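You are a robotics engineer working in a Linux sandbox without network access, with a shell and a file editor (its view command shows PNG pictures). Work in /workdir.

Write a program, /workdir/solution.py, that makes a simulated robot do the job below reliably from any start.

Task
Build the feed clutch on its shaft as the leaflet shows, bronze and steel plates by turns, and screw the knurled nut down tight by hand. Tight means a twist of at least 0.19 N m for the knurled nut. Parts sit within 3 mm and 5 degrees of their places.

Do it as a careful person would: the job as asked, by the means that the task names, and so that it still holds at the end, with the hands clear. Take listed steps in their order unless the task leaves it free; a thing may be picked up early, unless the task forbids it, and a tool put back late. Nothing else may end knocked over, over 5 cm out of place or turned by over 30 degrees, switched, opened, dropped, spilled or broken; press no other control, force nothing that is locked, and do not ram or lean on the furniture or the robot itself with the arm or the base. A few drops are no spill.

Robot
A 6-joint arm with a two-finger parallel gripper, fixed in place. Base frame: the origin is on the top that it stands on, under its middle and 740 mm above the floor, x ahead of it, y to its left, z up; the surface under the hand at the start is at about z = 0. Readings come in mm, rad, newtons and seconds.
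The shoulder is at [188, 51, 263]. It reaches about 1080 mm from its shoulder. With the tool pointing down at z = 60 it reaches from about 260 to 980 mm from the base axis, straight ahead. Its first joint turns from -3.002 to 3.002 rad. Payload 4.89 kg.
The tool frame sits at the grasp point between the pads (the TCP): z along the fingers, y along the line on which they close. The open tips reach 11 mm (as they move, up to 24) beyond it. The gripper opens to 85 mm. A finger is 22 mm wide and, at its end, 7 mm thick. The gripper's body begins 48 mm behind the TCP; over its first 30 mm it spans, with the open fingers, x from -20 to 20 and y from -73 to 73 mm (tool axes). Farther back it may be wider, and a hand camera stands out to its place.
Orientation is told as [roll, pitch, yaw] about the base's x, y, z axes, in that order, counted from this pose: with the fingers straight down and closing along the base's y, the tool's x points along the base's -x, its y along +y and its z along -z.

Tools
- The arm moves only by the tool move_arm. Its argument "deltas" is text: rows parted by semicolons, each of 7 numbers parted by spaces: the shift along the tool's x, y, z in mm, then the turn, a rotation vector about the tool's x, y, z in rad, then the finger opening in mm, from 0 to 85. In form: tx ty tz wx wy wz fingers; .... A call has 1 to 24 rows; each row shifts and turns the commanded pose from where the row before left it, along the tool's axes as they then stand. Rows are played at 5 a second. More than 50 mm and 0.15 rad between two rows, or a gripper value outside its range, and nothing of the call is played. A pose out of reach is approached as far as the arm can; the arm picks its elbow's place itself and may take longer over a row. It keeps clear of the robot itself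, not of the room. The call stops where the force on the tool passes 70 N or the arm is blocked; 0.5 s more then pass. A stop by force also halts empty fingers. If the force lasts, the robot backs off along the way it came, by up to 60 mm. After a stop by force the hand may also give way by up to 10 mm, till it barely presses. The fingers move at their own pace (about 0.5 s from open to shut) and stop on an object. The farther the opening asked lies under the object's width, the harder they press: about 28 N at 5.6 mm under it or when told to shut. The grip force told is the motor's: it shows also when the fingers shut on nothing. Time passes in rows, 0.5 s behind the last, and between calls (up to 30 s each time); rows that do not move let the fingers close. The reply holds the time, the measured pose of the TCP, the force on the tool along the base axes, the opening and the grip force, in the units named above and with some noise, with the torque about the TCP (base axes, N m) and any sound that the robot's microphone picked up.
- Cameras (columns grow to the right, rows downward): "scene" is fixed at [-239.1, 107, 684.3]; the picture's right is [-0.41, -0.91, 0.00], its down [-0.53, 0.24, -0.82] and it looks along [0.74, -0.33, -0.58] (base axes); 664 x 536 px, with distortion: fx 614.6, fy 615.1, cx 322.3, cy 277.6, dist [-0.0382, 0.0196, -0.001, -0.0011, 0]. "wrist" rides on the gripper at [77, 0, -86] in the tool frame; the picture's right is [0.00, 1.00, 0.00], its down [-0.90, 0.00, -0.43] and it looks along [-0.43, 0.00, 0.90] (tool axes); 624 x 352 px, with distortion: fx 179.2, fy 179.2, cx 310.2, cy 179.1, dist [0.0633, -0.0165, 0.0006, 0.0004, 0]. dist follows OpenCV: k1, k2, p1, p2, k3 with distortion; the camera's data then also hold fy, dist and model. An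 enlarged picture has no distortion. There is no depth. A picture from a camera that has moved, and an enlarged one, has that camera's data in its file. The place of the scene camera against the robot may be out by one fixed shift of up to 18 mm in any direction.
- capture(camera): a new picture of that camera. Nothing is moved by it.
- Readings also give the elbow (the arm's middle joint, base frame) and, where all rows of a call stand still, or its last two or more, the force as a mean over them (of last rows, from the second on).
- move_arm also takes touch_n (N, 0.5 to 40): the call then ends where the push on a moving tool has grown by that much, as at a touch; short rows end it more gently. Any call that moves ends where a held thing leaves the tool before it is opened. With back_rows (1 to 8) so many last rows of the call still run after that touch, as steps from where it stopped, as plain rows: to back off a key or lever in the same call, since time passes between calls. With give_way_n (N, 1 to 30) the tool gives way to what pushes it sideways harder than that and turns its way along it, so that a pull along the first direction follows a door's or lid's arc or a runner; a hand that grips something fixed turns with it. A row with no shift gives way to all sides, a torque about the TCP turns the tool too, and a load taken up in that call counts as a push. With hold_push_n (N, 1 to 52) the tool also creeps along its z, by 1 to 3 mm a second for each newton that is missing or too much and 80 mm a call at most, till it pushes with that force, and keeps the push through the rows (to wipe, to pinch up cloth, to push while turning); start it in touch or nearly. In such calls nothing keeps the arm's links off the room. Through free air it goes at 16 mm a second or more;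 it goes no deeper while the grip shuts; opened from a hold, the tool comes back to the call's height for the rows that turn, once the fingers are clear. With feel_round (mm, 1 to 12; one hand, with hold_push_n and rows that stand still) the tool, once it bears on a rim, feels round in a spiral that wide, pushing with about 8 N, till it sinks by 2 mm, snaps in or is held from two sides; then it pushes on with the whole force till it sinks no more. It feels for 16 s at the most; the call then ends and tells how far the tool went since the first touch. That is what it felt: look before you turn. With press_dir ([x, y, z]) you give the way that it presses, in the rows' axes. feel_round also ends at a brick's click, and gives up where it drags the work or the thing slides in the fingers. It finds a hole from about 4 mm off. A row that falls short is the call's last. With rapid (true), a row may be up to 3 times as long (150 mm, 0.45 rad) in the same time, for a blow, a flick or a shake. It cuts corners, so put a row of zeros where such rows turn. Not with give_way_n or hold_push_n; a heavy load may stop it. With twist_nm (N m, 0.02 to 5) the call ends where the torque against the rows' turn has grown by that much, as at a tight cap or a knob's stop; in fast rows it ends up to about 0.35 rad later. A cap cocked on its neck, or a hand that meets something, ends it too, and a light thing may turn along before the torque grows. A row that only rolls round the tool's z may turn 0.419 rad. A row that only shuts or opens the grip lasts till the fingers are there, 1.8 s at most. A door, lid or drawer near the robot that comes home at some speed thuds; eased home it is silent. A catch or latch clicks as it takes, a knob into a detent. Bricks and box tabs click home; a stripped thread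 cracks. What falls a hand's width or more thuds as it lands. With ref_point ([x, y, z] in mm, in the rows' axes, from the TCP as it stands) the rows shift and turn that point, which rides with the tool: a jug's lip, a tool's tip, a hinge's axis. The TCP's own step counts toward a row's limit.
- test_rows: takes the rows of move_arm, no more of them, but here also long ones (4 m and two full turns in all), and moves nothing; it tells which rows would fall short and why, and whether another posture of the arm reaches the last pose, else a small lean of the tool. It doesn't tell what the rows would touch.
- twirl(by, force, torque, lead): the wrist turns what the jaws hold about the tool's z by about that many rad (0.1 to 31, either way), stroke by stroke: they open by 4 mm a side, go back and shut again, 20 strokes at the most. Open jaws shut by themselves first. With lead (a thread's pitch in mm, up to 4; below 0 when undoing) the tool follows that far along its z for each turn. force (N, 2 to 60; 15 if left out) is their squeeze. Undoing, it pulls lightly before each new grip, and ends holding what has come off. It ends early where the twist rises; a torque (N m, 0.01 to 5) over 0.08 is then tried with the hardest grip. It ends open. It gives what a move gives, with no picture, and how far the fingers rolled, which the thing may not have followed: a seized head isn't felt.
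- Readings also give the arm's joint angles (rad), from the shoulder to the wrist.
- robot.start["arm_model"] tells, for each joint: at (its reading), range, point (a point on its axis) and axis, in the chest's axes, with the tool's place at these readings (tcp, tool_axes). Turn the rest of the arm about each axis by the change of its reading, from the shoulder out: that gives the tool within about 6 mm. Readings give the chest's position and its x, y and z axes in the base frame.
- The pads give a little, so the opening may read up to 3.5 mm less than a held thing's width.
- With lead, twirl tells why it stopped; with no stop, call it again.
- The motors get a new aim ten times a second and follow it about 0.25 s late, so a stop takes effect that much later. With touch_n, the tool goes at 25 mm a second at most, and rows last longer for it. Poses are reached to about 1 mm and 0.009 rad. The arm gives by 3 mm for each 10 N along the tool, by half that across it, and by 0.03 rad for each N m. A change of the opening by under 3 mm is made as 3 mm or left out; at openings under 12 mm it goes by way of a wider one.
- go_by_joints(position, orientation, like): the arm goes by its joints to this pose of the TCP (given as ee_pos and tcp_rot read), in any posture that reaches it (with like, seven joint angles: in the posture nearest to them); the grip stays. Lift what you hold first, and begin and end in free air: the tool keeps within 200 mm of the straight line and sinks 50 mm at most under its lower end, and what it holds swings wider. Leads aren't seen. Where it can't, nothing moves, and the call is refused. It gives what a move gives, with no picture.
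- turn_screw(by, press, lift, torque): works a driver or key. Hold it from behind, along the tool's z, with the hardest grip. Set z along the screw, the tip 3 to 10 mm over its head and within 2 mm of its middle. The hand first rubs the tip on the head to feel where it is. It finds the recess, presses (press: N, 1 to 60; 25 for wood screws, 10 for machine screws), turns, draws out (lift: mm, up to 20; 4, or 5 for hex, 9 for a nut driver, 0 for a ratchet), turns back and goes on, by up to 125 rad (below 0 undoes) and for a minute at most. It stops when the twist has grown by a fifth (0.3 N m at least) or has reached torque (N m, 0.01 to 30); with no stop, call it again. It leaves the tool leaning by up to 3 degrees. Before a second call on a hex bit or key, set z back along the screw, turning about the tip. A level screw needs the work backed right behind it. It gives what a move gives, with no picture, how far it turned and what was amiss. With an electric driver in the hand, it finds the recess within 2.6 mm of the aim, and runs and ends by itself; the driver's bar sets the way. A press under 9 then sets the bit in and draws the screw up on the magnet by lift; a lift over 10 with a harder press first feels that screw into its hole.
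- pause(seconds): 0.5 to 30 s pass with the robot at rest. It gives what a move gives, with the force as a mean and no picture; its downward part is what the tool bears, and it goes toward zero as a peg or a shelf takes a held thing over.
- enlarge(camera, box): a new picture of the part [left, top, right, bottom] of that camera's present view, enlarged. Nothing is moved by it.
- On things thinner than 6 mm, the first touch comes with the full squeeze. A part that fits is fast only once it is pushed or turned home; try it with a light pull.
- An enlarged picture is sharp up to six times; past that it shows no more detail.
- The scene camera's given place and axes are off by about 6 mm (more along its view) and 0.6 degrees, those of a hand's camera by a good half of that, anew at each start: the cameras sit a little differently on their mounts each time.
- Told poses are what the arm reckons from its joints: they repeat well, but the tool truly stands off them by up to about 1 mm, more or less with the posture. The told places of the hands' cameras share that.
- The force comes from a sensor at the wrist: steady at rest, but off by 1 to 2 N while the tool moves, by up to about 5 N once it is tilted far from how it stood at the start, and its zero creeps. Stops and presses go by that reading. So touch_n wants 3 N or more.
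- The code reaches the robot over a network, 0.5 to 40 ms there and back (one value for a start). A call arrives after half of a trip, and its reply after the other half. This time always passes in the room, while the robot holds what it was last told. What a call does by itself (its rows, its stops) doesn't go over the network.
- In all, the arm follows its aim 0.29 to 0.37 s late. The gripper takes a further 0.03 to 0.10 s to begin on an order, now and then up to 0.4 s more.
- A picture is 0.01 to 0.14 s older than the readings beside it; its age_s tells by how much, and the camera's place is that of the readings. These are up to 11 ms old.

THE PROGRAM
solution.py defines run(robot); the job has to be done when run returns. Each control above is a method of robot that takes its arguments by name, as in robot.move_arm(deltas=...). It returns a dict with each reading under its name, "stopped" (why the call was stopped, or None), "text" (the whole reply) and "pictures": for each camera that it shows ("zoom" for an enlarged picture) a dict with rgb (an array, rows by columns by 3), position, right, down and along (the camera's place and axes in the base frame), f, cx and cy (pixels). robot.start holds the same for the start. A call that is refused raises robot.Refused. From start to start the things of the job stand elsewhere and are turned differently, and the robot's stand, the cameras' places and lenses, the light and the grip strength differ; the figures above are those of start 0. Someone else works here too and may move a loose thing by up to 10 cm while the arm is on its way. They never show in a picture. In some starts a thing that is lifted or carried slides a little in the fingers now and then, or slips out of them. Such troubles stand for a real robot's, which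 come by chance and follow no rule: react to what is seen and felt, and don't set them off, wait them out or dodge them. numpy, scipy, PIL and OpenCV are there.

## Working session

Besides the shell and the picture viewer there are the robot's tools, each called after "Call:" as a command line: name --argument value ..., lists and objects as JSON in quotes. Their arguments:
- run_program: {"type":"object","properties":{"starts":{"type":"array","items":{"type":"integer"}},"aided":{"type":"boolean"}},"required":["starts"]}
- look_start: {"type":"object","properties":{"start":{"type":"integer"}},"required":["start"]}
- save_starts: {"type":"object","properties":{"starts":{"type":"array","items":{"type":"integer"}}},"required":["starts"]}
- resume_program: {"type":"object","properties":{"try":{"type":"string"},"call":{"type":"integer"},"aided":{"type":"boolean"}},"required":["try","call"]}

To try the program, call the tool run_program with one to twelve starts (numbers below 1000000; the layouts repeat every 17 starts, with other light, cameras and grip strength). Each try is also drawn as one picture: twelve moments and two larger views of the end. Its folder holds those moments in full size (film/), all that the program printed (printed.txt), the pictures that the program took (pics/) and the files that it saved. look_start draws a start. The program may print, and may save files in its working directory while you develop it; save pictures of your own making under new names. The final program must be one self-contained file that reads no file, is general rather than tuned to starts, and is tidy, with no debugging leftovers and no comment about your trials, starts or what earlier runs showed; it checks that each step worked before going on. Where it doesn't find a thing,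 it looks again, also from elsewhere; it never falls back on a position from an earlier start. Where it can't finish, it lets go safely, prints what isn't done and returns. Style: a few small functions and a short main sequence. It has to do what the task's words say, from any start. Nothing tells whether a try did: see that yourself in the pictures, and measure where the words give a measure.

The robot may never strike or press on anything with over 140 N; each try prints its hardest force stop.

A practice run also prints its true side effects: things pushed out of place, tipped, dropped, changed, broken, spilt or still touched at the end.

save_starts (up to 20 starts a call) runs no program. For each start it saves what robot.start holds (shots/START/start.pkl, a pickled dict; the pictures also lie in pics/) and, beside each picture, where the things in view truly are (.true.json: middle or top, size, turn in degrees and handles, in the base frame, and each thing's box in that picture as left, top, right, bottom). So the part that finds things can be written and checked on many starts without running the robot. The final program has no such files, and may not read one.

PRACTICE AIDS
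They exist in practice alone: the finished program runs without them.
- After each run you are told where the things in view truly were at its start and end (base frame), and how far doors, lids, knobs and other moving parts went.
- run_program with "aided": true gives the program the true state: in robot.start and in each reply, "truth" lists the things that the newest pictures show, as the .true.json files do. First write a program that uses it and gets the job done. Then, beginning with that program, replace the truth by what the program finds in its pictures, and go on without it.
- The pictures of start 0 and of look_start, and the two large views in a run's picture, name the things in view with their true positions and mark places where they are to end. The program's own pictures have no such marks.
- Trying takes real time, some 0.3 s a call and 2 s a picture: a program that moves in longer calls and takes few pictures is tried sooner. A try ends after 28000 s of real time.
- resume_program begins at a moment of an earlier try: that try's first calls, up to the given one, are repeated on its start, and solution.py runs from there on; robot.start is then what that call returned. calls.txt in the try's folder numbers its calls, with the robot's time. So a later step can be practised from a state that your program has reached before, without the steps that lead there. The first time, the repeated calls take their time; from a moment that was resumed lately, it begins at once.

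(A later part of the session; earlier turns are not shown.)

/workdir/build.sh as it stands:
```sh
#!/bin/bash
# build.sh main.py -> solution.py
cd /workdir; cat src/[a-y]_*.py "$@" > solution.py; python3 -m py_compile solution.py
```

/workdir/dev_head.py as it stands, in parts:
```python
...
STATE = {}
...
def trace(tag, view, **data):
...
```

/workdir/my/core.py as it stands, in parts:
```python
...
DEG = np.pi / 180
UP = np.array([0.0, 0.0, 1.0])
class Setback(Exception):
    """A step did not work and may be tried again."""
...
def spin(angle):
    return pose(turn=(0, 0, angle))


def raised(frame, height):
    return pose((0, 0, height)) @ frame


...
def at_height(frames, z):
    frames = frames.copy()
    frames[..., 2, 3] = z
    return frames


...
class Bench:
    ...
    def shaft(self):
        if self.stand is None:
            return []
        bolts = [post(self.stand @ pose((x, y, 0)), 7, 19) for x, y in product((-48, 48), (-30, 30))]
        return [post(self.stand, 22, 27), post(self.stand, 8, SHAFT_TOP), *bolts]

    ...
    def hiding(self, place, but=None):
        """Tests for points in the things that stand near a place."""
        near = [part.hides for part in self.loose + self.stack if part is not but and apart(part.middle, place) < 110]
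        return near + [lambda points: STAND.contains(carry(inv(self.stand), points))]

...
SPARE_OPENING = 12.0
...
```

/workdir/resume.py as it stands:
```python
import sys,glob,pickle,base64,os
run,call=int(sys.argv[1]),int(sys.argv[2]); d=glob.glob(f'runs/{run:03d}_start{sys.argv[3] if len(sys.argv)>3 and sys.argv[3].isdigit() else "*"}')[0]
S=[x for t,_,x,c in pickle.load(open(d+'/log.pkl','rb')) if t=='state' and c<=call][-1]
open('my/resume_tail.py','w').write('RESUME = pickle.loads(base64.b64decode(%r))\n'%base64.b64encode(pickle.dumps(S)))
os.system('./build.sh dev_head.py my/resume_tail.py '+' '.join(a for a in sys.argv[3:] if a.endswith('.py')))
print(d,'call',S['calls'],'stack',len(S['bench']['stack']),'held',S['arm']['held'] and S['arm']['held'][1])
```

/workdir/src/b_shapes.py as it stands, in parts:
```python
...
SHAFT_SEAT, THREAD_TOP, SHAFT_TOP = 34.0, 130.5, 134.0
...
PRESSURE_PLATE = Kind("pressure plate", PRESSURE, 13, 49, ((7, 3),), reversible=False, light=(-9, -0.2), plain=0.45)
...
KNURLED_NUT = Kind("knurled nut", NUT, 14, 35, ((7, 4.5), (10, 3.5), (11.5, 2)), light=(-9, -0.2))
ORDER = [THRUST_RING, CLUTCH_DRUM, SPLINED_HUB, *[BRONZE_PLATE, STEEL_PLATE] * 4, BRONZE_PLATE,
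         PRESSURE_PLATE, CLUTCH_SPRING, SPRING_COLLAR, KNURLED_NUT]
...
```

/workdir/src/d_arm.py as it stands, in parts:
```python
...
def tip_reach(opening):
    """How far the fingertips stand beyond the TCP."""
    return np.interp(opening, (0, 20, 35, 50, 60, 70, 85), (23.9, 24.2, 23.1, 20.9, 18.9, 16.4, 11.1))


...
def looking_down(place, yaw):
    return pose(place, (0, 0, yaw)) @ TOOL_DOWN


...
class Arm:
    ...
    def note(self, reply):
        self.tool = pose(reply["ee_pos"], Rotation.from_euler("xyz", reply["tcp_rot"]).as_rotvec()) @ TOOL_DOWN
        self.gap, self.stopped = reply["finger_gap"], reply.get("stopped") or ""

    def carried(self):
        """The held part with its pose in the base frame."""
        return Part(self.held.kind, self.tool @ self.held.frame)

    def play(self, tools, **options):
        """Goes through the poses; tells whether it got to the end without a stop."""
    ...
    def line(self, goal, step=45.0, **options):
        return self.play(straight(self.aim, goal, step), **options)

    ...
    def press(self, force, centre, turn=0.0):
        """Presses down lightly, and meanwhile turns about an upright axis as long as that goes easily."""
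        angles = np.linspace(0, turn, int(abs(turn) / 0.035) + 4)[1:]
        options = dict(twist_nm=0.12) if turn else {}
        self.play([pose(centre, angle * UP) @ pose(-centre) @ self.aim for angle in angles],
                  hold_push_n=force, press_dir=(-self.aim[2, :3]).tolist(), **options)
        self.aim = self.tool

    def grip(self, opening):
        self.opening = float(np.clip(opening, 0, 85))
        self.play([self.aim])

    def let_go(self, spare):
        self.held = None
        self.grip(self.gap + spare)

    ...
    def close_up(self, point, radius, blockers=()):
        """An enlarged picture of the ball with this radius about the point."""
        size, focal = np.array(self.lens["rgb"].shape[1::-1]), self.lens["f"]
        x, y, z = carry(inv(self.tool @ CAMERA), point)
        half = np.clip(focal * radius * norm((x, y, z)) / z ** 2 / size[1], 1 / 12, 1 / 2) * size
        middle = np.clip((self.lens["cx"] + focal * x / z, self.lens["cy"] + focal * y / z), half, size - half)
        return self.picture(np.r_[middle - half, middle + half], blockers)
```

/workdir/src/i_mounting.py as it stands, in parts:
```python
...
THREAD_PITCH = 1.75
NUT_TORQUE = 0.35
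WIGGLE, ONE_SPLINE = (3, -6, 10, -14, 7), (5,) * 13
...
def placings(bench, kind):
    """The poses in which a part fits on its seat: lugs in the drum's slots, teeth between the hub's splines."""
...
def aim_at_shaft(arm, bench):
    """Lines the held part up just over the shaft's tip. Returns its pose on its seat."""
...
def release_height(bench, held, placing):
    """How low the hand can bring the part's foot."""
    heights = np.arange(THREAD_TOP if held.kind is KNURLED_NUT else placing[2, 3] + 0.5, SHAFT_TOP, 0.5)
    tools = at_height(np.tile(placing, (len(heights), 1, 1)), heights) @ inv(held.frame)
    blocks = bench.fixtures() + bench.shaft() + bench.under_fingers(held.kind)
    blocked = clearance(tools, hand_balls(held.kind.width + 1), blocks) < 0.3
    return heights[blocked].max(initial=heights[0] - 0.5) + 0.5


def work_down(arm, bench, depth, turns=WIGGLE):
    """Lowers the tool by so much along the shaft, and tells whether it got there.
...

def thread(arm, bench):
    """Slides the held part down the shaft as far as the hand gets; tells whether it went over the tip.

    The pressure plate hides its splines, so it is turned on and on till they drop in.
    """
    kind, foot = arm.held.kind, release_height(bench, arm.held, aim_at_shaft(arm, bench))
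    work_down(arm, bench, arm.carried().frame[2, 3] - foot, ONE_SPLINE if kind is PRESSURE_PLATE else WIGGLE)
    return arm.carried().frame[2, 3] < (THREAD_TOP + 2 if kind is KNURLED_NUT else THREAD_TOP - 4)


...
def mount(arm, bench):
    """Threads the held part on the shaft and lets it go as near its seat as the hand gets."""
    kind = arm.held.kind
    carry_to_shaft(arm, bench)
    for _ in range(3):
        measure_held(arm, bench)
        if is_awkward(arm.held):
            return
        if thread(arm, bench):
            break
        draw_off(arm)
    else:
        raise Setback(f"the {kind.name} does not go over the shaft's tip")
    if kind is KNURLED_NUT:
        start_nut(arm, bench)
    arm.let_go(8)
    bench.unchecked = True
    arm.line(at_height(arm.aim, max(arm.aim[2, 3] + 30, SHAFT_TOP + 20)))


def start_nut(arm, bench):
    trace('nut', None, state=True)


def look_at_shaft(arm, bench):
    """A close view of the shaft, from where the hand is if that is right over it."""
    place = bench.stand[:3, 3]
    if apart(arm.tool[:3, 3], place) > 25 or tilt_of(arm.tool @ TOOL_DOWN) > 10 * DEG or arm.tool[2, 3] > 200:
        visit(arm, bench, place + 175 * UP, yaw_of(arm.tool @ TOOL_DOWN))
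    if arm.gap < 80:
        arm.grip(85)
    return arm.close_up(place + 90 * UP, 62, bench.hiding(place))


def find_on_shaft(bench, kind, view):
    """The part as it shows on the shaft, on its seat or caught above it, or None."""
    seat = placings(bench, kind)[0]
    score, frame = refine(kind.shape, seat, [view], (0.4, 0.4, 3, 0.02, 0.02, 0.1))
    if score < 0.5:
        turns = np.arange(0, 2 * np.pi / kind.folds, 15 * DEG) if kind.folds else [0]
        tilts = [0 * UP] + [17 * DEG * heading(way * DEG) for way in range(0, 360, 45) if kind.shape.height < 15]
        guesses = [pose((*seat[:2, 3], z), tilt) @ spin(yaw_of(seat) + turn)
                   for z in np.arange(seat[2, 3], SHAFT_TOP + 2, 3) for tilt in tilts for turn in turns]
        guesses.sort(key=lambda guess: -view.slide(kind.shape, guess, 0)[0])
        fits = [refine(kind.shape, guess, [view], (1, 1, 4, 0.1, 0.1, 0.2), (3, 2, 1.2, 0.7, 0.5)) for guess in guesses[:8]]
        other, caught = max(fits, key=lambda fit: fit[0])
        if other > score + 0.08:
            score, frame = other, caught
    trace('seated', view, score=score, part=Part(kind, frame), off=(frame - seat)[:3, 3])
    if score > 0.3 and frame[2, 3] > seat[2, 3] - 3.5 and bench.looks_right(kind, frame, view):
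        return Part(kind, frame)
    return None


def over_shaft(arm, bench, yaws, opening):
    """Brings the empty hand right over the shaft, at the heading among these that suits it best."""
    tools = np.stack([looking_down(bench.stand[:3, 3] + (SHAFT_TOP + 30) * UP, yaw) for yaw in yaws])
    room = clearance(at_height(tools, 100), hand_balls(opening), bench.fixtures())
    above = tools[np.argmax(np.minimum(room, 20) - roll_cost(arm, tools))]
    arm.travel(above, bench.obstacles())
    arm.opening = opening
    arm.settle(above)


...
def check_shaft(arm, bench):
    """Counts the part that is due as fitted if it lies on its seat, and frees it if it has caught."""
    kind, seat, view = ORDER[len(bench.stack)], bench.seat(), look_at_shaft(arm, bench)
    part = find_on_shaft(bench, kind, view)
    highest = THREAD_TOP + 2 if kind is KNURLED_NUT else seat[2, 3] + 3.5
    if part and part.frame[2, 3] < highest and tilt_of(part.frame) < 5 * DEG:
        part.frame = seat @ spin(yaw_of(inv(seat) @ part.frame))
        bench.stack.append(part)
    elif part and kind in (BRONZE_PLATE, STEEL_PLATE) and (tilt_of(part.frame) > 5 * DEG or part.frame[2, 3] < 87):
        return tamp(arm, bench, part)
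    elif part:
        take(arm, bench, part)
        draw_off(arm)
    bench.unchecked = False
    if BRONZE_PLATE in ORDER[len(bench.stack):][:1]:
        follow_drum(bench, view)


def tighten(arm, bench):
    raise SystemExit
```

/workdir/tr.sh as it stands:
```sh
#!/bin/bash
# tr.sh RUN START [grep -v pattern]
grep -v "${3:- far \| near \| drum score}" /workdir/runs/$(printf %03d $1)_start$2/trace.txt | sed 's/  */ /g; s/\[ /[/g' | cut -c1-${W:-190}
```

```bash
cd /workdir && python3 - <<'E'
def sub(f,a,b):
    s=open(f).read(); assert s.count(a)==1,(f,a,s.count(a)); open(f,'w').write(s.replace(a,b))
f='src/i_mounting.py'
sub(f,'''def start_nut(arm, bench):
    trace('nut', None, state=True)


''','')
sub(f,'''    if kind is KNURLED_NUT:
        start_nut(arm, bench)
''','')
sub(f,'''def thread(arm, bench):''','''def start_nut(arm, bench):
    """Turns the nut on under a light push, and tells by a light pull whether its thread has caught."""
    arm.line(raised(arm.aim, -9), step=1.5, touch_n=4)
    arm.press(5, bench.stand[:3, 3], -70 * DEG)
    trace('started', None, at=(arm.carried().frame - bench.stand)[:3, 3], stop=arm.stopped)
    caught = not arm.line(raised(arm.aim, 7), step=1, touch_n=10)
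    trace('pulled', None, at=(arm.carried().frame - bench.stand)[:3, 3], caught=caught, F=STATE['reply']['contact_force'])
    return caught


def thread(arm, bench):''')
sub(f,'''    kind, foot = arm.held.kind, release_height(bench, arm.held, aim_at_shaft(arm, bench))
    work_down(arm, bench, arm.carried().frame[2, 3] - foot, ONE_SPLINE if kind is PRESSURE_PLATE else WIGGLE)
    return arm.carried().frame[2, 3] < (THREAD_TOP + 2 if kind is KNURLED_NUT else THREAD_TOP - 4)
''','''    kind, placing = arm.held.kind, aim_at_shaft(arm, bench)
    if kind is KNURLED_NUT:
        return start_nut(arm, bench)
    depth = arm.carried().frame[2, 3] - release_height(bench, arm.held, placing)
    work_down(arm, bench, depth, ONE_SPLINE if kind is PRESSURE_PLATE else WIGGLE)
    return arm.carried().frame[2, 3] < THREAD_TOP - 4
''')
sub(f,"np.arange(THREAD_TOP if held.kind is KNURLED_NUT else placing[2, 3] + 0.5, SHAFT_TOP, 0.5)","np.arange(placing[2, 3] + 0.5, SHAFT_TOP, 0.5)")
sub(f,"highest = THREAD_TOP + 2 if kind is KNURLED_NUT else seat[2, 3] + 3.5","highest = SHAFT_TOP + 2 if kind is KNURLED_NUT else seat[2, 3] + 3.5")
sub(f,'''def over_shaft(arm, bench, yaws, opening):
    """Brings the empty hand right over the shaft, at the heading among these that suits it best."""
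    tools = np.stack([looking_down(bench.stand[:3, 3] + (SHAFT_TOP + 30) * UP, yaw) for yaw in yaws])''','''def over_shaft(arm, bench, yaws, opening):
    """Brings the empty hand right over the shaft, at the heading among these that suits it best."""
    tools = np.stack([looking_down(bench.stand[:3, 3] + (SHAFT_TOP + 45) * UP, yaw) for yaw in yaws])''')
sub(f,'''def tighten(arm, bench):
    raise SystemExit
''','''def nut_height(arm, bench):
    """How high the nut's foot stands on the shaft."""
    nut = find_on_shaft(bench, KNURLED_NUT, look_at_shaft(arm, bench), bench.seat(-1))
    if nut is None:
        bench.stack.pop()
        raise Setback("the knurled nut is not to be seen on the shaft")
    return nut.frame[2, 3]


def straddle_nut(arm, bench, foot):
    over_shaft(arm, bench, np.arange(0, 360, 15) * DEG, KNURLED_NUT.width + SPARE_OPENING)
    if not arm.line(at_height(arm.aim, foot + 3 + tip_reach(KNURLED_NUT.width)), step=5, touch_n=6):
        raise Setback("the fingers met something on the way to the knurled nut")


def final_twist(arm):
    """Grips the nut and turns on by small steps; returns the twist that it holds against."""
    idle = arm.twist
    arm.grip(0)
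    for _ in range(12):
        arm.play([arm.aim @ spin(0.015)] * 3)
        trace('twist', None, twist=arm.twist - idle)
        if arm.twist - idle > NUT_TORQUE:
            break
    twist = arm.twist - idle
    arm.let_go(SPARE_OPENING)
    return twist


def tighten(arm, bench):
    """Runs the nut down with the fingers, and checks that it lies on the collar and holds against a twist."""
    straddle_nut(arm, bench, nut_height(arm, bench))
    for _ in range(3):
        arm.twirl(by=16, torque=NUT_TORQUE, lead=THREAD_PITCH)
        if arm.stopped:
            break
    twist = final_twist(arm)
    arm.line(raised(arm.aim, 25))
    foot = nut_height(arm, bench)
    trace('tight', None, twist=twist, foot=foot)
    if foot < bench.seat(-1)[2, 3] + 3.5:
        bench.tight = twist > NUT_TORQUE
    elif twist > NUT_TORQUE:
        straddle_nut(arm, bench, foot)
        arm.twirl(by=-7, force=40, lead=-THREAD_PITCH)
        arm.let_go(SPARE_OPENING)
        raise Setback("the knurled nut bound before it was down")
''')
sub(f,'''def find_on_shaft(bench, kind, view):
    """The part as it shows on the shaft, on its seat or caught above it, or None."""
    seat = placings(bench, kind)[0]
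''','''def find_on_shaft(bench, kind, view, seat):
    """The part as it shows on the shaft, on its seat or caught above it, or None."""
''')
sub(f,'''    kind, seat, view = ORDER[len(bench.stack)], bench.seat(), look_at_shaft(arm, bench)
    part = find_on_shaft(bench, kind, view)''','''    kind, seat, view = ORDER[len(bench.stack)], bench.seat(), look_at_shaft(arm, bench)
    part = find_on_shaft(bench, kind, view, placings(bench, kind)[0])''')
sub(f,'''    return arm.close_up(place + 90 * UP, 62, bench.hiding(place))''','''    nut = next((part for part in bench.stack if part.kind is KNURLED_NUT), None)
    return arm.close_up(place + 90 * UP, 62, bench.hiding(place, but=nut))''')
f='src/d_arm.py'
sub(f,'''        self.gap, self.stopped = reply["finger_gap"], reply.get("stopped") or ""
''','''        self.gap, self.twist = reply["finger_gap"], reply["ft_torque"][2]
        self.stopped = reply.get("stopped") or ""
''')
sub(f,'''    def grip(self, opening):''','''    def twirl(self, **options):
        self.note(self.robot.twirl(**options))
        self.aim, self.opening = self.tool, self.gap

    def grip(self, opening):''')
E
python3 resume.py 23 402 7
```

```text
runs/023_start7 call 398 stack 15 held None
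```

Call:
resume_program --try "023_start7" --call 398

```text
start 7: the program ran to its end; ended at 752 s after 37 calls; force stops 0; side effects: none; picture: runs/027_start7/film.png
truly, at the start (base frame, mm): thrust ring middle [964.0, -347.0, 26.0], turned -165.0 degrees; clutch drum middle [602.0, -199.0, 24.0], turned -38.0 degrees; splined hub middle [767.0, -401.0, 35.0], turned -131.0 degrees; lugged bronze plate middle [918.0, -173.0, 26.0], turned 179.0 degrees; splined steel plate middle [391.0, -266.0, 26.0], turned -165.0 degrees; lugged bronze plate middle [829.0, -196.0, 26.0], turned -173.0 degrees; splined steel plate middle [299.0, -263.0, 26.0], turned -131.0 degrees; lugged bronze plate middle [740.0, -220.0, 26.0], turned -165.0 degrees; splined steel plate middle [207.0, -259.0, 26.0], turned -97.0 degrees; lugged bronze plate middle [941.0, -260.0, 26.0], turned -157.0 degrees; splined steel plate middle [387.0, -356.0, 26.0], turned -63.0 degrees; lugged bronze plate middle [852.0, -283.0, 26.0], turned -149.0 degrees; pressure plate middle [286.0, -445.0, 21.0], turned -12.0 degrees; clutch spring middle [426.0, -174.0, 12.0], turned 58.0 degrees; spring collar middle [384.0, -446.0, 27.0], turned 178.0 degrees; knurled nut middle [324.0, -526.0, 7.0], turned 79.0 degrees
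truly, at the end (base frame, mm): clutch drum middle [570.0, -325.0, 62.0], turned -88.0 degrees; lugged bronze plate middle [570.0, -325.0, 79.0], turned -178.0 degrees; lugged bronze plate middle [570.0, -326.0, 66.0], turned -176.0 degrees; lugged bronze plate middle [570.0, -325.0, 54.0], turned -176.0 degrees; lugged bronze plate middle [569.0, -325.0, 73.0], turned -178.0 degrees; lugged bronze plate middle [570.0, -325.0, 60.0], turned -176.0 degrees; pressure plate middle [570.0, -325.0, 88.0], turned 5.0 degrees; clutch spring middle [570.0, -326.0, 106.0], turned 57.0 degrees; spring collar middle [570.0, -326.0, 120.0], turned -166.0 degrees; knurled nut middle [570.0, -325.0, 130.0], turned 108.0 degrees; leaflet middle [694.0, -580.0, 133.0], turned 180.0 degrees; parts board middle [296.0, -348.0, 14.0], turned 178.0 degrees; parts board middle [851.0, -279.0, 14.0], turned -165.0 degrees
The clutch is built and its nut is tight.
```

```bash
cd /workdir; ./tr.sh 27 7 zzz
```

```text
400 far score=0.81 part=knurled nut [324. -525.8 0. ] yaw 2.7 tilt 0.0
402 near score=0.85 part=knurled nut [323.4 -525.4 0.2] yaw 0.9 tilt 0.0
405 gripped gap=35.90 off=[-0.15 0.28 -0.1 ] lean=0.00
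408 held score=0.87 part=knurled nut [570. -326.1 145.7] yaw 29.6 tilt 0.8 expected=[570.1 -325.8 145.9]
414 started at=[-0.1 0.42 132.84] stop=
415 pulled at=[-0.1 0.42 132.84] caught=True F=[-0.4, 0.5, -1.4]
419 seated score=0.76 part=knurled nut [569.1 -325.2 132.2] yaw -1.7 tilt 0.9 off=[-0.38 -0.06 10.52]
420 seated score=0.76 part=knurled nut [569.2 -325.2 132.4] yaw -0.2 tilt 0.6 off=[-0.33 -0. 10.73]
426 ! twirl t=649 F=[0.1, 0.1, -0.7] gap=53.6 fingers rolled: 16.005 | strokes: 7
427 ! twirl t=711 F=[0.0, 0.3, -0.8] gap=53.3 fingers rolled: 16.005 | strokes: 6
428 ! twirl t=746 F=[0.0, -0.1, -0.8] gap=52.2 fingers rolled: 4.224 | strokes: 4 | stopped: the twist at the wrist rose to the torque asked for
430 twist twist=0.46
434 seated score=0.74 part=knurled nut [569.6 -325.2 122.2] yaw 0.4 tilt 0.2 off=[0.1 0.01 0.46]
434 tight twist=0.46 foot=122.16
cpu 3
```

```bash
cd /workdir && ./build.sh dev_head.py
```

```text
(no output)
```

Call:
run_program --starts '[0,4,6,8,13,15]'

```text
start 0: the program ran to its end; ended at 725 s after 414 calls; force stops 0; side effects: none; picture: runs/028_start0/film.png
truly, at the start (base frame, mm): thrust ring middle [864.0, -394.0, 26.0], turned 175.0 degrees; clutch drum middle [945.0, -409.0, 24.0], turned -70.0 degrees; splined hub middle [637.0, -376.0, 35.0], turned -137.0 degrees; lugged bronze plate middle [879.0, -214.0, 26.0], turned 159.0 degrees; splined steel plate middle [399.0, -184.0, 26.0], turned -158.0 degrees; lugged bronze plate middle [787.0, -207.0, 26.0], turned 167.0 degrees; splined steel plate middle [307.0, -192.0, 26.0], turned -124.0 degrees; lugged bronze plate middle [696.0, -199.0, 26.0], turned 175.0 degrees; splined steel plate middle [216.0, -201.0, 26.0], turned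 -90.0 degrees; lugged bronze plate middle [872.0, -304.0, 26.0], turned -177.0 degrees; splined steel plate middle [407.0, -274.0, 26.0], turned -56.0 degrees; lugged bronze plate middle [780.0, -296.0, 26.0], turned -169.0 degrees; pressure plate middle [274.0, -360.0, 21.0], turned -145.0 degrees; clutch spring middle [111.0, -335.0, 12.0], turned -101.0 degrees; spring collar middle [415.0, -363.0, 27.0], turned -175.0 degrees; knurled nut middle [299.0, -420.0, 15.0], turned 82.0 degrees
truly, at the end (base frame, mm): clutch drum middle [520.0, -275.0, 62.0], turned -85.0 degrees; lugged bronze plate middle [520.0, -275.0, 79.0], turned -174.0 degrees; lugged bronze plate middle [520.0, -275.0, 67.0], turned -174.0 degrees; lugged bronze plate middle [519.0, -275.0, 54.0], turned -173.0 degrees; splined steel plate middle [520.0, -275.0, 76.0], turned -54.0 degrees; lugged bronze plate middle [520.0, -275.0, 73.0], turned -174.0 degrees; lugged bronze plate middle [520.0, -275.0, 60.0], turned -173.0 degrees; pressure plate middle [520.0, -275.0, 87.0], turned -116.0 degrees; clutch spring middle [520.0, -276.0, 105.0], turned -90.0 degrees; spring collar middle [520.0, -275.0, 119.0], turned -162.0 degrees; knurled nut middle [520.0, -275.0, 130.0], turned 111.0 degrees; parts board middle [315.0, -277.0, 14.0], turned -175.0 degrees; leaflet middle [448.0, -563.0, 133.0], turned -179.0 degrees; parts board middle [780.0, -291.0, 14.0], turned 175.0 degrees
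The clutch is built and its nut is tight.

start 4: the program ran to its end; ended at 576 s after 444 calls; force stops 0; side effects: none; picture: runs/028_start4/film.png
truly, at the start (base frame, mm): thrust ring middle [877.0, -358.0, 26.0], turned -177.0 degrees; clutch drum middle [884.0, -484.0, 24.0], turned 125.0 degrees; splined hub middle [557.0, -389.0, 21.0], turned 165.0 degrees; lugged bronze plate middle [867.0, -178.0, 26.0], turned 167.0 degrees; splined steel plate middle [396.0, -182.0, 26.0], turned 180.0 degrees; lugged bronze plate middle [775.0, -183.0, 26.0], turned 175.0 degrees; splined steel plate middle [308.0, -155.0, 26.0], turned -146.0 degrees; lugged bronze plate middle [684.0, -188.0, 26.0], turned -177.0 degrees; splined steel plate middle [220.0, -128.0, 26.0], turned -112.0 degrees; lugged bronze plate middle [872.0, -268.0, 26.0], turned -169.0 degrees; splined steel plate middle [369.0, -268.0, 26.0], turned -78.0 degrees; lugged bronze plate middle [780.0, -273.0, 26.0], turned -161.0 degrees; pressure plate middle [209.0, -266.0, 21.0], turned 69.0 degrees; clutch spring middle [120.0, -227.0, 12.0], turned 95.0 degrees; spring collar middle [343.0, -354.0, 27.0], turned 163.0 degrees; knurled nut middle [238.0, -475.0, 7.0], turned -165.0 degrees
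truly, at the end (base frame, mm): clutch drum middle [520.0, -275.0, 62.0], turned 90.0 degrees; lugged bronze plate middle [520.0, -275.0, 79.0], turned 179.0 degrees; lugged bronze plate middle [520.0, -275.0, 66.0], turned 179.0 degrees; lugged bronze plate middle [520.0, -275.0, 54.0], turned 179.0 degrees; lugged bronze plate middle [520.0, -275.0, 73.0], turned 180.0 degrees; lugged bronze plate middle [520.0, -275.0, 60.0], turned 179.0 degrees; pressure plate middle [520.0, -275.0, 87.0], turned 118.0 degrees; clutch spring middle [521.0, -275.0, 105.0], turned 123.0 degrees; spring collar middle [345.0, -355.0, 27.0], turned 163.0 degrees; knurled nut middle [238.0, -475.0, 7.0], turned -165.0 degrees; parts board middle [284.0, -237.0, 14.0], turned 163.0 degrees; leaflet middle [531.0, -555.0, 133.0], turned -179.0 degrees
solution.py:1155: RuntimeWarning: invalid value encountered in arccos
  trace('gripped', None, gap=arm.gap, off=(arm.tool - goal)[:3, 3], lean=np.arccos(-(inv(goal) @ part.frame)[2, 2]) / DEG)
Setback: the clutch spring did not come up.
Setback: the spring collar is no longer where it was seen.
Setback: the spring collar is no longer where it was seen.
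Setback: the spring collar is no longer where it was seen.
Setback: the spring collar is no longer where it was seen.
Setback: the spring collar is no longer where it was seen.
Setback: the spring collar has moved.
Not done: fit the spring collar, fit the knurled nut, tighten the knurled nut.

start 6: the program ran to its end; ended at 277 s after 266 calls; force stops 0; side effects: none; picture: runs/028_start6/film.png
truly, at the start (base frame, mm): thrust ring middle [930.0, -312.0, 26.0], turned -160.0 degrees; clutch drum middle [839.0, -530.0, 24.0], turned 23.0 degrees; splined hub middle [990.0, -279.0, 29.0], turned 24.0 degrees; lugged bronze plate middle [868.0, -143.0, 26.0], turned -176.0 degrees; splined steel plate middle [398.0, -205.0, 26.0], turned -159.0 degrees; lugged bronze plate middle [781.0, -175.0, 26.0], turned -168.0 degrees; splined steel plate middle [306.0, -212.0, 26.0], turned -125.0 degrees; lugged bronze plate middle [695.0, -207.0, 26.0], turned -160.0 degrees; splined steel plate middle [215.0, -219.0, 26.0], turned -91.0 degrees; lugged bronze plate middle [899.0, -228.0, 26.0], turned -152.0 degrees; splined steel plate middle [405.0, -295.0, 26.0], turned -57.0 degrees; lugged bronze plate middle [813.0, -259.0, 26.0], turned -144.0 degrees; pressure plate middle [285.0, -296.0, 21.0], turned -26.0 degrees; clutch spring middle [524.0, -406.0, 12.0], turned -122.0 degrees; spring collar middle [411.0, -385.0, 27.0], turned -176.0 degrees; knurled nut middle [265.0, -446.0, 14.0], turned -144.0 degrees
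truly, at the end (base frame, mm): clutch drum middle [839.0, -530.0, 24.0], turned 23.0 degrees; splined hub middle [990.0, -279.0, 29.0], turned 24.0 degrees; lugged bronze plate middle [868.0, -143.0, 26.0], turned -176.0 degrees; lugged bronze plate middle [781.0, -175.0, 26.0], turned -168.0 degrees; lugged bronze plate middle [695.0, -207.0, 26.0], turned -160.0 degrees; splined steel plate middle [215.0, -219.0, 26.0], turned -91.0 degrees; lugged bronze plate middle [899.0, -228.0, 26.0], turned -152.0 degrees; lugged bronze plate middle [813.0, -259.0, 26.0], turned -144.0 degrees; pressure plate middle [285.0, -296.0, 21.0], turned -26.0 degrees; knurled nut middle [265.0, -446.0, 14.0], turned -144.0 degrees; parts board middle [811.0, -255.0, 14.0], turned -160.0 degrees
Setback: there is no room to take hold of the clutch drum.
Setback: there is no room to take hold of the clutch drum.
Setback: there is no room to take hold of the clutch drum.
Setback: there is no room to take hold of the clutch drum.
Setback: there is no room to take hold of the clutch drum.
Setback: there is no room to take hold of the clutch drum.
Not done: fit the clutch drum, fit the splined hub, fit the bronze plate, fit the steel plate, fit the bronze plate, fit the steel plate, fit the bronze plate, fit the steel plate, fit the bronze plate, fit the steel plate, fit the bronze plate, fit the pressure plate, fit the clutch spring, fit the spring collar, fit the knurled nut, tighten the knurled nut.

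start 8: the program ran to its end; ended at 287 s after 276 calls; force stops 0; side effects: none; picture: runs/028_start8/film.png
truly, at the start (base frame, mm): thrust ring middle [931.0, -393.0, 26.0], turned 179.0 degrees; clutch drum middle [1041.0, -286.0, 24.0], turned 24.0 degrees; splined hub middle [629.0, -334.0, 28.0], turned 77.0 degrees; lugged bronze plate middle [934.0, -213.0, 26.0], turned 163.0 degrees; splined steel plate middle [459.0, -127.0, 26.0], turned -160.0 degrees; lugged bronze plate middle [842.0, -211.0, 26.0], turned 171.0 degrees; splined steel plate middle [367.0, -131.0, 26.0], turned -126.0 degrees; lugged bronze plate middle [750.0, -210.0, 26.0], turned 179.0 degrees; splined steel plate middle [275.0, -135.0, 26.0], turned -92.0 degrees; lugged bronze plate middle [932.0, -303.0, 26.0], turned -173.0 degrees; splined steel plate middle [463.0, -217.0, 26.0], turned -58.0 degrees; lugged bronze plate middle [840.0, -301.0, 26.0], turned -165.0 degrees; pressure plate middle [350.0, -272.0, 21.0], turned -161.0 degrees; clutch spring middle [283.0, -366.0, 18.0], turned -112.0 degrees; spring collar middle [467.0, -307.0, 27.0], turned -177.0 degrees; knurled nut middle [374.0, -471.0, 7.0], turned 177.0 degrees
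truly, at the end (base frame, mm): clutch drum middle [620.0, -275.0, 62.0], turned 2.0 degrees; splined hub middle [735.0, -354.0, 35.0], turned 90.0 degrees; lugged bronze plate middle [934.0, -213.0, 26.0], turned 163.0 degrees; splined steel plate middle [459.0, -127.0, 26.0], turned -160.0 degrees; lugged bronze plate middle [842.0, -211.0, 26.0], turned 171.0 degrees; splined steel plate middle [367.0, -131.0, 26.0], turned -126.0 degrees; lugged bronze plate middle [750.0, -210.0, 26.0], turned 179.0 degrees; lugged bronze plate middle [932.0, -303.0, 26.0], turned -173.0 degrees; splined steel plate middle [463.0, -217.0, 26.0], turned -58.0 degrees; lugged bronze plate middle [840.0, -301.0, 26.0], turned -165.0 degrees; pressure plate middle [350.0, -272.0, 21.0], turned -161.0 degrees; spring collar middle [467.0, -307.0, 27.0], turned -177.0 degrees; knurled nut middle [374.0, -471.0, 7.0], turned 177.0 degrees; parts board middle [840.0, -296.0, 14.0], turned 179.0 degrees; leaflet middle [665.0, -558.0, 133.0], turned 177.0 degrees
Setback: there is no free way to the next pose.
Setback: there is no room to take hold of the splined hub.
Setback: the splined hub has moved.
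Setback: there is no room to take hold of the splined hub.
Setback: there is no room to take hold of the splined hub.
Not done: fit the splined hub, fit the bronze plate, fit the steel plate, fit the bronze plate, fit the steel plate, fit the bronze plate, fit the steel plate, fit the bronze plate, fit the steel plate, fit the bronze plate, fit the pressure plate, fit the clutch spring, fit the spring collar, fit the knurled nut, tighten the knurled nut.

start 13: the program ran to its end; ended at 460 s after 351 calls; force stops 0; side effects: clutch spring is still touched; picture: runs/028_start13/film.png
truly, at the start (base frame, mm): thrust ring middle [848.0, -412.0, 26.0], turned 178.0 degrees; clutch drum middle [738.0, -127.0, 24.0], turned 154.0 degrees; splined hub middle [505.0, -365.0, 21.0], turned -134.0 degrees; lugged bronze plate middle [854.0, -232.0, 26.0], turned 162.0 degrees; splined steel plate middle [352.0, -227.0, 26.0], turned -169.0 degrees; lugged bronze plate middle [763.0, -229.0, 26.0], turned 170.0 degrees; splined steel plate middle [261.0, -217.0, 26.0], turned -135.0 degrees; lugged bronze plate middle [671.0, -225.0, 26.0], turned 178.0 degrees; splined steel plate middle [169.0, -208.0, 26.0], turned -101.0 degrees; lugged bronze plate middle [851.0, -322.0, 26.0], turned -174.0 degrees; splined steel plate middle [343.0, -316.0, 26.0], turned -67.0 degrees; lugged bronze plate middle [759.0, -319.0, 26.0], turned -166.0 degrees; pressure plate middle [251.0, -307.0, 21.0], turned 174.0 degrees; clutch spring middle [448.0, -271.0, 18.0], turned 48.0 degrees; spring collar middle [334.0, -406.0, 27.0], turned 174.0 degrees; knurled nut middle [262.0, -380.0, 21.0], turned -177.0 degrees
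truly, at the end (base frame, mm): clutch drum middle [520.0, -275.0, 62.0], turned 92.0 degrees; lugged bronze plate middle [520.0, -274.0, 79.0], turned -178.0 degrees; pressure plate middle [520.0, -275.0, 87.0], turned -121.0 degrees; clutch spring middle [448.0, -271.0, 43.0], turned 50.0 degrees; spring collar middle [334.0, -406.0, 27.0], turned 174.0 degrees; parts board middle [252.0, -302.0, 14.0], turned 174.0 degrees; leaflet middle [520.0, -564.0, 133.0], turned 180.0 degrees; parts board middle [759.0, -314.0, 14.0], turned 178.0 degrees
solution.py:1155: RuntimeWarning: invalid value encountered in arccos
  trace('gripped', None, gap=arm.gap, off=(arm.tool - goal)[:3, 3], lean=np.arccos(-(inv(goal) @ part.frame)[2, 2]) / DEG)
Setback: the steel plate slipped out of the fingers.
Setback: there is no free way to the next pose.
Setback while getting clear: there is no free way to the next pose.
Setback: there is no free way to the next pose.
Setback while getting clear: there is no free way to the next pose.
Setback: there is no free way to the next pose.
Setback while getting clear: there is no free way to the next pose.
Setback: there is no free way to the next pose.
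Setback while getting clear: there is no free way to the next pose.
Setback: there is no free way to the next pose.
Setback while getting clear: there is no free way to the next pose.
Setback: there is no free way to the next pose.
Setback while getting clear: there is no free way to the next pose.
Setback: there is no free way to the next pose.
Setback while getting clear: there is no free way to the next pose.
Setback while getting clear: there is no free way to the next pose.
Not done: fit the clutch spring, fit the spring collar, fit the knurled nut, tighten the knurled nut.

start 15: the program ran to its end; ended at 520 s after 375 calls; force stops 0; side effects: clutch spring is still touched; picture: runs/028_start15/film.png
truly, at the start (base frame, mm): thrust ring middle [116.0, 545.0, 26.0], turned -45.0 degrees; clutch drum middle [325.0, 274.0, 24.0], turned 112.0 degrees; lugged bronze plate middle [-12.0, 418.0, 26.0], turned -61.0 degrees; splined steel plate middle [319.0, -52.0, 26.0], turned -3.0 degrees; lugged bronze plate middle [53.0, 353.0, 26.0], turned -53.0 degrees; splined steel plate middle [405.0, -83.0, 26.0], turned 31.0 degrees; lugged bronze plate middle [118.0, 288.0, 26.0], turned -45.0 degrees; splined steel plate middle [492.0, -115.0, 26.0], turned 65.0 degrees; lugged bronze plate middle [52.0, 481.0, 26.0], turned -37.0 degrees; splined steel plate middle [350.0, 33.0, 26.0], turned 99.0 degrees; lugged bronze plate middle [117.0, 416.0, 26.0], turned -29.0 degrees; pressure plate middle [436.0, 1.0, 21.0], turned -20.0 degrees; clutch spring middle [240.0, 141.0, 18.0], turned 4.0 degrees; spring collar middle [381.0, 117.0, 27.0], turned -20.0 degrees; knurled nut middle [496.0, 53.0, 21.0], turned -103.0 degrees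; parts board middle [434.0, -3.0, 14.0], turned -20.0 degrees
truly, at the end (base frame, mm): clutch drum middle [251.0, 209.0, 62.0], turned 44.0 degrees; lugged bronze plate middle [252.0, 208.0, 73.0], turned -136.0 degrees; lugged bronze plate middle [252.0, 209.0, 60.0], turned -136.0 degrees; lugged bronze plate middle [251.0, 208.0, 54.0], turned -47.0 degrees; lugged bronze plate middle [252.0, 208.0, 79.0], turned -46.0 degrees; splined steel plate middle [251.0, 209.0, 57.0], turned 134.0 degrees; lugged bronze plate middle [251.0, 209.0, 66.0], turned -47.0 degrees; pressure plate middle [251.0, 209.0, 87.0], turned 11.0 degrees; clutch spring middle [239.0, 140.0, 42.0], turned 4.0 degrees; spring collar middle [381.0, 117.0, 27.0], turned -20.0 degrees; knurled nut middle [496.0, 53.0, 21.0], turned -103.0 degrees; parts board middle [434.0, -3.0, 14.0], turned -20.0 degrees; parts board middle [114.0, 413.0, 14.0], turned -45.0 degrees; leaflet middle [460.0, 419.0, 133.0], turned -46.0 degrees
Setback: the bronze plate is not to be made out in the fingers.
Setback: there is no free way to the next pose.
Setback while getting clear: there is no free way to the next pose.
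Setback: there is no free way to the next pose.
Setback while getting clear: there is no free way to the next pose.
Setback: there is no free way to the next pose.
Setback while getting clear: there is no free way to the next pose.
Setback: there is no free way to the next pose.
Setback while getting clear: there is no free way to the next pose.
Setback: there is no free way to the next pose.
Setback while getting clear: there is no free way to the next pose.
Setback: there is no free way to the next pose.
Setback while getting clear: there is no free way to the next pose.
Setback: there is no free way to the next pose.
Setback while getting clear: there is no free way to the next pose.
Setback while getting clear: there is no free way to the next pose.
Not done: fit the clutch spring, fit the spring collar, fit the knurled nut, tighten the knurled nut.
```

```bash
cd /workdir && for s in 4; do echo "== $s"; ./tr.sh 28 $s zzz | sed -n '/spring/,$p' | grep -v "seated\|survey" | head -40; done; echo == 8; ./tr.sh 28 8 zzz | sed -n '/hub/,$p' | grep -v "seated\|survey\| drum " | head -24; echo == 13;  ./tr.sh 28 13 zzz | grep -B6 -A14 "slipped"; ./tr.sh 28 13 zzz | sed -n '/spring/,$p' | head -8;  echo == 15;  ./tr.sh 28 15 zzz | grep -B5 -A12 "made out"
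```

```text
== 4
332 far score=0.52 part=clutch spring [121.4 -228.4 0. ] yaw 1.2 tilt 0.0
334 near score=0.58 part=clutch spring [121.1 -228. -3.6] yaw 2.7 tilt 0.0
337 gripped gap=31.10 off=[0.36 0.58 0.06] lean=48.00
338 ! move_arm t=434 F=[-0.2, -1.4, -1.8] gap=31.1 out of reach, approached as far as the arm can: row 1 (row 1: the arm would meet the robot's body; short by 16.0 mm and 0.0 rad)
338 setback why=the clutch spring did not come up
340 put part=clutch spring [678.4 -290.7 14. ] yaw 29.8 tilt 0.2 stop=stopped in row 13: the force on the tool
359 far score=0.78 part=clutch spring [682.4 -293.3 17.6] yaw -30.2 tilt 20.9
361 near score=0.51 part=clutch spring [684.2 -294. 10.5] yaw -27.7 tilt 20.4
364 gripped gap=31.50 off=[0.12 -0.61 0.85] lean=0.00
367 held score=0.61 part=clutch spring [517.7 -274.6 145.7] yaw -29.3 tilt 21.2 expected=[521.5 -275.4 145.5]
370 lowered short=19.97 at=[-0.92 -0.31 114.15]
371 pressed turn=0 short=17.17
372 pressed turn=3 short=13.87
373 lowered short=2.97 at=[-1.99 0.79 97.11]
374 pressed turn=0 short=2.77
375 pressed turn=3 short=2.77
376 pressed turn=-6 short=2.67
377 pressed turn=10 short=2.97
378 pressed turn=-14 short=2.87
379 pressed turn=7 short=2.87
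385 far score=0.11 part=spring collar [184.1 171.7 0. ] yaw -0.4 tilt 0.0
385 setback why=the spring collar is no longer where it was seen
395 far score=0.10 part=spring collar [185.1 172. 0. ] yaw 1.1 tilt 0.0
395 setback why=the spring collar is no longer where it was seen
405 far score=0.10 part=spring collar [191.6 172.2 0. ] yaw 1.1 tilt 0.0
405 setback why=the spring collar is no longer where it was seen
415 far score=0.11 part=spring collar [219.1 172.8 0. ] yaw 0.6 tilt 0.0
415 setback why=the spring collar is no longer where it was seen
425 far score=0.10 part=spring collar [204.4 171.8 0. ] yaw 0.9 tilt 0.0
425 setback why=the spring collar is no longer where it was seen
440 far score=0.85 part=spring collar [346.7 -357. 24.8] yaw -53.0 tilt 41.9
442 near score=0.27 part=spring collar [346.7 -357. 25. ] yaw -54.8 tilt 41.3
442 setback why=the spring collar has moved
cpu 48
== 8
107 far score=0.51 part=splined hub [629.9 -326.3 8.1] yaw 80.6 tilt 19.0
109 near score=0.51 part=splined hub [630.3 -327.1 7. ] yaw 80.5 tilt 19.2
112 gripped gap=28.40 off=[0.16 0.33 0.22] lean=0.00
113 setback why=there is no free way to the next pose
115 put part=splined hub [736.3 -353.7 14.3] yaw 89.9 tilt 0.3 stop=stopped in row 13: the force on the tool
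149 setback why=there is no room to take hold of the splined hub
181 far score=0.40 part=splined hub [103.7 -360.6 19.7] yaw 25.4 tilt 52.0
183 near score=0.03 part=splined hub [104.6 -359.5 20.6] yaw 21.9 tilt 56.1
183 setback why=the splined hub has moved
215 far score=0.38 part=splined hub [108.2 -241.1 17.9] yaw 156.1 tilt 45.8
215 setback why=there is no room to take hold of the splined hub
245 setback why=there is no room to take hold of the splined hub
cpu 91
== 13
244 lowered short=-0.65 at=[-0.25 -0.77 70.75]
248 seated score=0.69 part=bronze plate [520. -275.3 71.7] yaw -178.4 tilt 0.3 off=[0.08 -0.84 0.8 ]
250 far score=0.84 part=steel plate [169. -207.6 24. ] yaw 19.1 tilt 0.0
252 near score=0.70 part=steel plate [169.1 -207.6 24.5] yaw 19.3 tilt 0.0
255 gripped gap=50.00 off=[-0.11 -0.01 0.13] lean=16.00
257 ! move_arm t=335 F=[0.8, 1.4, -0.5] gap=0.0 heard: thud | stopped in row 14: the held thing left the tool; the commanded pose is now the measured one
257 setback why=the steel plate slipped out of the fingers
260 seated score=0.40 part=steel plate [519. -274.9 75.1] yaw 176.7 tilt 17.8 off=[-0.86 -0.39 0.67]
280 survey missing=[]
282 far score=0.83 part=steel plate [488.8 -387.8 0. ] yaw 37.1 tilt 0.0
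284 near score=0.77 part=steel plate [488.7 -387.7 0.1] yaw 37.2 tilt 0.0
289 gripped gap=50.00 off=[-0.36 0.4 -0.7 ] lean=0.00
292 held score=0.72 part=steel plate [521. -274.7 145.5] yaw 60.8 tilt 0.5 expected=[519.9 -274.6 146. ]
294 lowered short=-0.59 at=[0.82 -0.18 84.81]
298 seated score=0.74 part=steel plate [519.8 -274.3 75.5] yaw 179.4 tilt 0.1 off=[-0.04 0.14 1.13]
298 drum score=0.51 yaw=-178.69
300 far score=0.81 part=bronze plate [854.7 -231.9 24. ] yaw 71.9 tilt 0.0
302 near score=0.83 part=bronze plate [854.7 -232.2 23.7] yaw 71.9 tilt 0.0
305 gripped gap=60.80 off=[-0.29 0.15 -0.25] lean=0.00
308 held score=0.87 part=bronze plate [518.9 -273.6 145.6] yaw 91.0 tilt 1.5 expected=[519.2 -273.7 145.6]
313 lowered short=-0.41 at=[-0.05 0.58 77.29]
345 far score=0.63 part=clutch spring [453.1 -270.5 3. ] yaw 3.4 tilt 18.7
347 near score=0.64 part=clutch spring [454.5 -270.6 5.9] yaw 2.0 tilt 29.1
350 gripped gap=31.20 off=[-0.33 -0.01 0.05] lean=0.00
351 setback why=there is no free way to the next pose
351 setback why=there is no free way to the next pose
351 setback why=there is no free way to the next pose
351 setback why=there is no free way to the next pose
351 setback why=there is no free way to the next pose
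== 15
153 drum score=0.46 yaw=-46.88
155 far score=0.87 part=bronze plate [54.1 352.8 24. ] yaw 36.6 tilt 0.0
157 near score=0.89 part=bronze plate [54.2 352.8 24. ] yaw 36.7 tilt 0.0
160 gripped gap=61.10 off=[-0.2 0.07 -0.05] lean=0.00
163 held score=0.91 part=bronze plate [252.2 209.3 145.6] yaw -47.1 tilt 0.5 expected=[251.9 209. 145.7]
163 setback why=the bronze plate is not to be made out in the fingers
165 put part=bronze plate [234.5 399.9 16.2] yaw 0.1 tilt 0.0 stop=stopped in row 11: the force on the tool
170 seated score=0.50 part=bronze plate [251. 208.4 55.5] yaw -45.6 tilt 3.6 off=[-0.6 -0.05 -2.77]
170 drum score=0.52 yaw=-45.84
190 survey missing=[]
192 far score=0.82 part=bronze plate [234.5 395.6 24. ] yaw 0.0 tilt 0.0
194 near score=0.84 part=bronze plate [234.7 398.9 13.9] yaw -0.0 tilt 0.0
199 gripped gap=61.10 off=[0.02 0.51 -0.2 ] lean=0.00
202 held score=0.92 part=bronze plate [252.3 207.8 145.4] yaw -45.5 tilt 0.1 expected=[252.3 207.8 145.6]
206 lowered short=-0.07 at=[0.68 0.51 67.23]
210 seated score=0.78 part=bronze plate [252.1 208.3 59.9] yaw -46.2 tilt 0.8 off=[0.43 -0.2 1.6 ]
212 far score=0.81 part=steel plate [319. -51.8 24. ] yaw -3.2 tilt 0.0
214 near score=0.84 part=steel plate [319.3 -52.4 23.5] yaw -3.1 tilt 0.0
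```

```bash
cd /workdir && for s in 0 4 6 8 13 15; do grep furniture runs/028_start$s/trace.txt | sed 's/array//g; s/  */ /g' | cut -c1-250; done; ./tr.sh 28 0 " far \| near \| drum " | cut -c1-110 | grep -v "held\|gripped" | awk '{printf "%s | ", $0; if (NR%2==0) print ""}' | sed 's/part=//g; s/score=//g' | cut -c1-200
```

```text
18 furniture boards=[(0.73, ([ 779.79, -291.69])), (0.66, ([ 315.79, -279.69]))] sheets=[(0.7, ([ 455.79, -495.69]), 180)]
18 furniture boards=[(0.74, ([ 781.71, -267.73])), (0.61, ([ 285.71, -239.73]))] sheets=[(0.69, ([ 541.71, -487.73]), 180)]
18 furniture boards=[(0.75, ([ 810.2 , -257.72])), (0.66, ([ 314.2 , -297.72]))] sheets=[(0.74, ([ 538.2 , -485.72]), 180)]
18 furniture boards=[(0.76, ([ 841.57, -294.43])), (0.63, ([ 373.57, -218.43]))] sheets=[(0.73, ([ 665.57, -490.43]), 177)]
18 furniture boards=[(0.74, ([ 760.03, -310.58])), (0.66, ([ 252.03, -302.58]))] sheets=[(0.73, ([ 524.03, -498.58]), 180)]
18 furniture boards=[(0.69, ([119.61, 408.39])), (0.56, ([431.61, -3.61]))] sheets=[(0.62, ([403.61, 384.39]), -48), (0.48, ([-48.39, 368.39]), 180)]
18 furniture boards=[(0.73, array([779.79, -291.69])), (0.66, array([315.79, -279.69]))] sheets=[(0.7, array([ | 67 survey missing=[] | 
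79 lowered short=-0.55 at=[-0.01 0.4 64.95] | 83 seated 0.59 thrust ring [519.6 -275.4 33.6] yaw 179.8 tilt 0.1 off=[-0.07 0.01 -0.35] | 
97 lowered short=1.15 at=[0.69 -0.22 43.65] | 115 lowered short=-0.09 at=[0.15 0.33 59.41] | 
119 seated 0.55 splined hub [519.8 -275.3 47.7] yaw 179.4 tilt 0.6 off=[0.1 0.17 -0.33] | 132 lowered short=1.38 at=[-0.62 -0.32 70.88] | 
133 pressed turn=0 short=-0.52 | 134 lowered short=-0.52 at=[-0.16 -0.07 68.98] | 
138 seated 0.68 bronze plate [519.5 -275.2 51.5] yaw -178.6 tilt 0.3 off=[-0.19 0.21 -0.51] | 150 lowered short=0.22 at=[0.76 -0.64 86.22] | 
154 seated 0.64 steel plate [519.7 -275.4 56.5] yaw -179.4 tilt 0.2 off=[0.04 0.06 0.97] | 166 lowered short=-0.03 at=[-0.23 0.91 70.27] | 
170 seated 0.60 bronze plate [519.7 -275. 59. ] yaw -178.9 tilt 0.3 off=[-0.01 0.41 0.66] | 183 lowered short=0.53 at=[-0.31 0.5 86.33] | 
187 seated 0.70 steel plate [519.7 -275.3 61.5] yaw 178.9 tilt 0.5 off=[0.04 0.2 -0.33] | 199 lowered short=0.62 at=[0.12 0.35 70.72] | 
203 seated 0.70 bronze plate [519.6 -275.8 65. ] yaw 179.8 tilt 0.1 off=[-0.11 -0.35 0.39] | 216 lowered short=0.66 at=[0.43 -0.27 85.26] | 
220 seated 0.82 steel plate [519. -274.6 87.2] yaw 179.1 tilt 16.6 off=[-0.65 0.88 19.11] | 224 lowered short=9.52 at=None | 
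225 pressed turn=0 short=9.42 | 226 pressed turn=3 short=9.42 | 
227 pressed turn=-6 short=9.42 | 228 pressed turn=10 short=9.42 | 
229 pressed turn=-14 short=9.32 | 230 pressed turn=7 short=5.42 | 
231 lowered short=-0.08 at=None | 234 seated 0.71 steel plate [519.9 -275.5 69.4] yaw 179.3 tilt 0.4 off=[0.26 -0.08 1.33] | 
249 lowered short=-0.23 at=[0.46 0.67 71.17] | 253 seated 0.73 bronze plate [520. -275. 71.4] yaw -179.4 tilt 0.4 off=[0.31 0.44 0.49] | 
265 lowered short=1.54 at=[-0.15 -0.75 88.44] | 266 pressed turn=0 short=1.24 | 
267 pressed turn=3 short=1.04 | 268 lowered short=0.74 at=[-0.02 -1.08 87.62] | 
272 seated 0.56 steel plate [519.8 -275.8 80.2] yaw -179.8 tilt 0.2 off=[0.09 -0.34 5.75] | 276 lowered short=9.72 at=None | 
277 pressed turn=0 short=9.52 | 278 pressed turn=3 short=9.22 | 
279 pressed turn=-6 short=1.72 | 280 lowered short=0.22 at=None | 
283 seated 0.75 steel plate [519.7 -275.4 75.8] yaw -179.6 tilt 0.4 off=[-0.01 0.09 1.41] | 295 lowered short=-0.42 at=[0.21 0.68 77.28] | 
299 seated 0.76 bronze plate [519.6 -276.1 77.9] yaw -179.9 tilt 0.3 off=[-0.09 -0.61 0.66] | 314 lowered short=5.44 at=[-0.19 0.15 86.64] | 
315 pressed turn=0 short=5.24 | 316 ! move_arm t=432 F=[-0.2, -0.3, 0.5] gap=49.6 stopped in row 5: the torque grew by the amount asked; the c | 
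316 pressed turn=5 short=5.34 | 317 lowered short=5.14 at=[-0.34 0.23 86.34] | 
318 pressed turn=0 short=5.04 | 319 ! move_arm t=436 F=[0.1, 0.0, 0.5] gap=49.6 stopped in row 3: the torque grew by the amount asked; the com | 
319 pressed turn=5 short=5.24 | 320 lowered short=5.14 at=[-0.24 0.14 86.34] | 
321 pressed turn=0 short=5.04 | 322 ! move_arm t=439 F=[0.1, -0.2, 0.6] gap=49.6 stopped in row 3: the torque grew by the amount asked; the co | 
322 pressed turn=5 short=5.14 | 323 lowered short=5.04 at=[-0.24 0.04 86.24] | 
324 pressed turn=0 short=5.04 | 325 ! move_arm t=443 F=[0.1, 0.1, 0.5] gap=49.6 stopped in row 3: the torque grew by the amount asked; the com | 
325 pressed turn=5 short=5.24 | 326 lowered short=5.04 at=[-0.13 -0.06 86.24] | 
327 pressed turn=0 short=5.04 | 328 ! move_arm t=446 F=[0.2, 0.0, 1.1] gap=49.6 stopped in row 3: the torque grew by the amount asked; the com | 
328 pressed turn=5 short=5.24 | 332 seated 0.61 pressure plate [519.6 -275.4 79.9] yaw 179.8 tilt 0.2 off=[-0.11 0.06 -0.83] | 
345 lowered short=0.63 at=[0.32 -0.47 94.83] | 349 seated 0.64 clutch spring [519.7 -275.6 94.8] yaw 178.9 tilt 0.2 off=[0.03 -0.1 1.13] | 
361 lowered short=0.64 at=[0.05 -0.45 117.85] | 365 seated 0.89 spring collar [519.5 -275.6 117.1] yaw -180.0 tilt 0.2 off=[-0.15 -0.17 0.38] | 
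375 put knurled nut [674.7 -298.6 14.1] yaw 134.9 tilt 0.1 stop=stopped in row 12: the force on the tool | 391 started at=[0.08 0.3 132.86] stop= | 
392 pulled at=[0.03 0.32 132.86] caught=True F=[-0.9, 0.2, -0.9] | 396 seated 0.74 knurled nut [519.6 -275.5 131.8] yaw 178.4 tilt 1.3 off=[-0.08 -0.04 10.08] | 
397 seated 0.75 knurled nut [519.6 -275.5 131.7] yaw 178.5 tilt 1.3 off=[-0.1 -0.05 10.05] | 404 ! twirl t=615 F=[0.4, 0.1, 0.1] gap=54.0 fingers rolled: 16.005 | strokes: 7 | 
405 ! twirl t=681 F=[0.0, -0.2, -0.1] gap=54.0 fingers rolled: 16.005 | strokes: 6 | 406 ! twirl t=716 F=[0.1, -0.1, -0.4] gap=53.6 fingers rolled: 4.206 | strokes: 4 | stopped: the twist at the  | 
408 twist twist=0.29 | 409 twist twist=0.50 | 
413 seated 0.78 knurled nut [519.9 -275.4 122. ] yaw -180.0 tilt 0.1 off=[0.18 0.1 0.33] | 413 tight twist=0.50 foot=122.03 | 
cpu 44 | 
```

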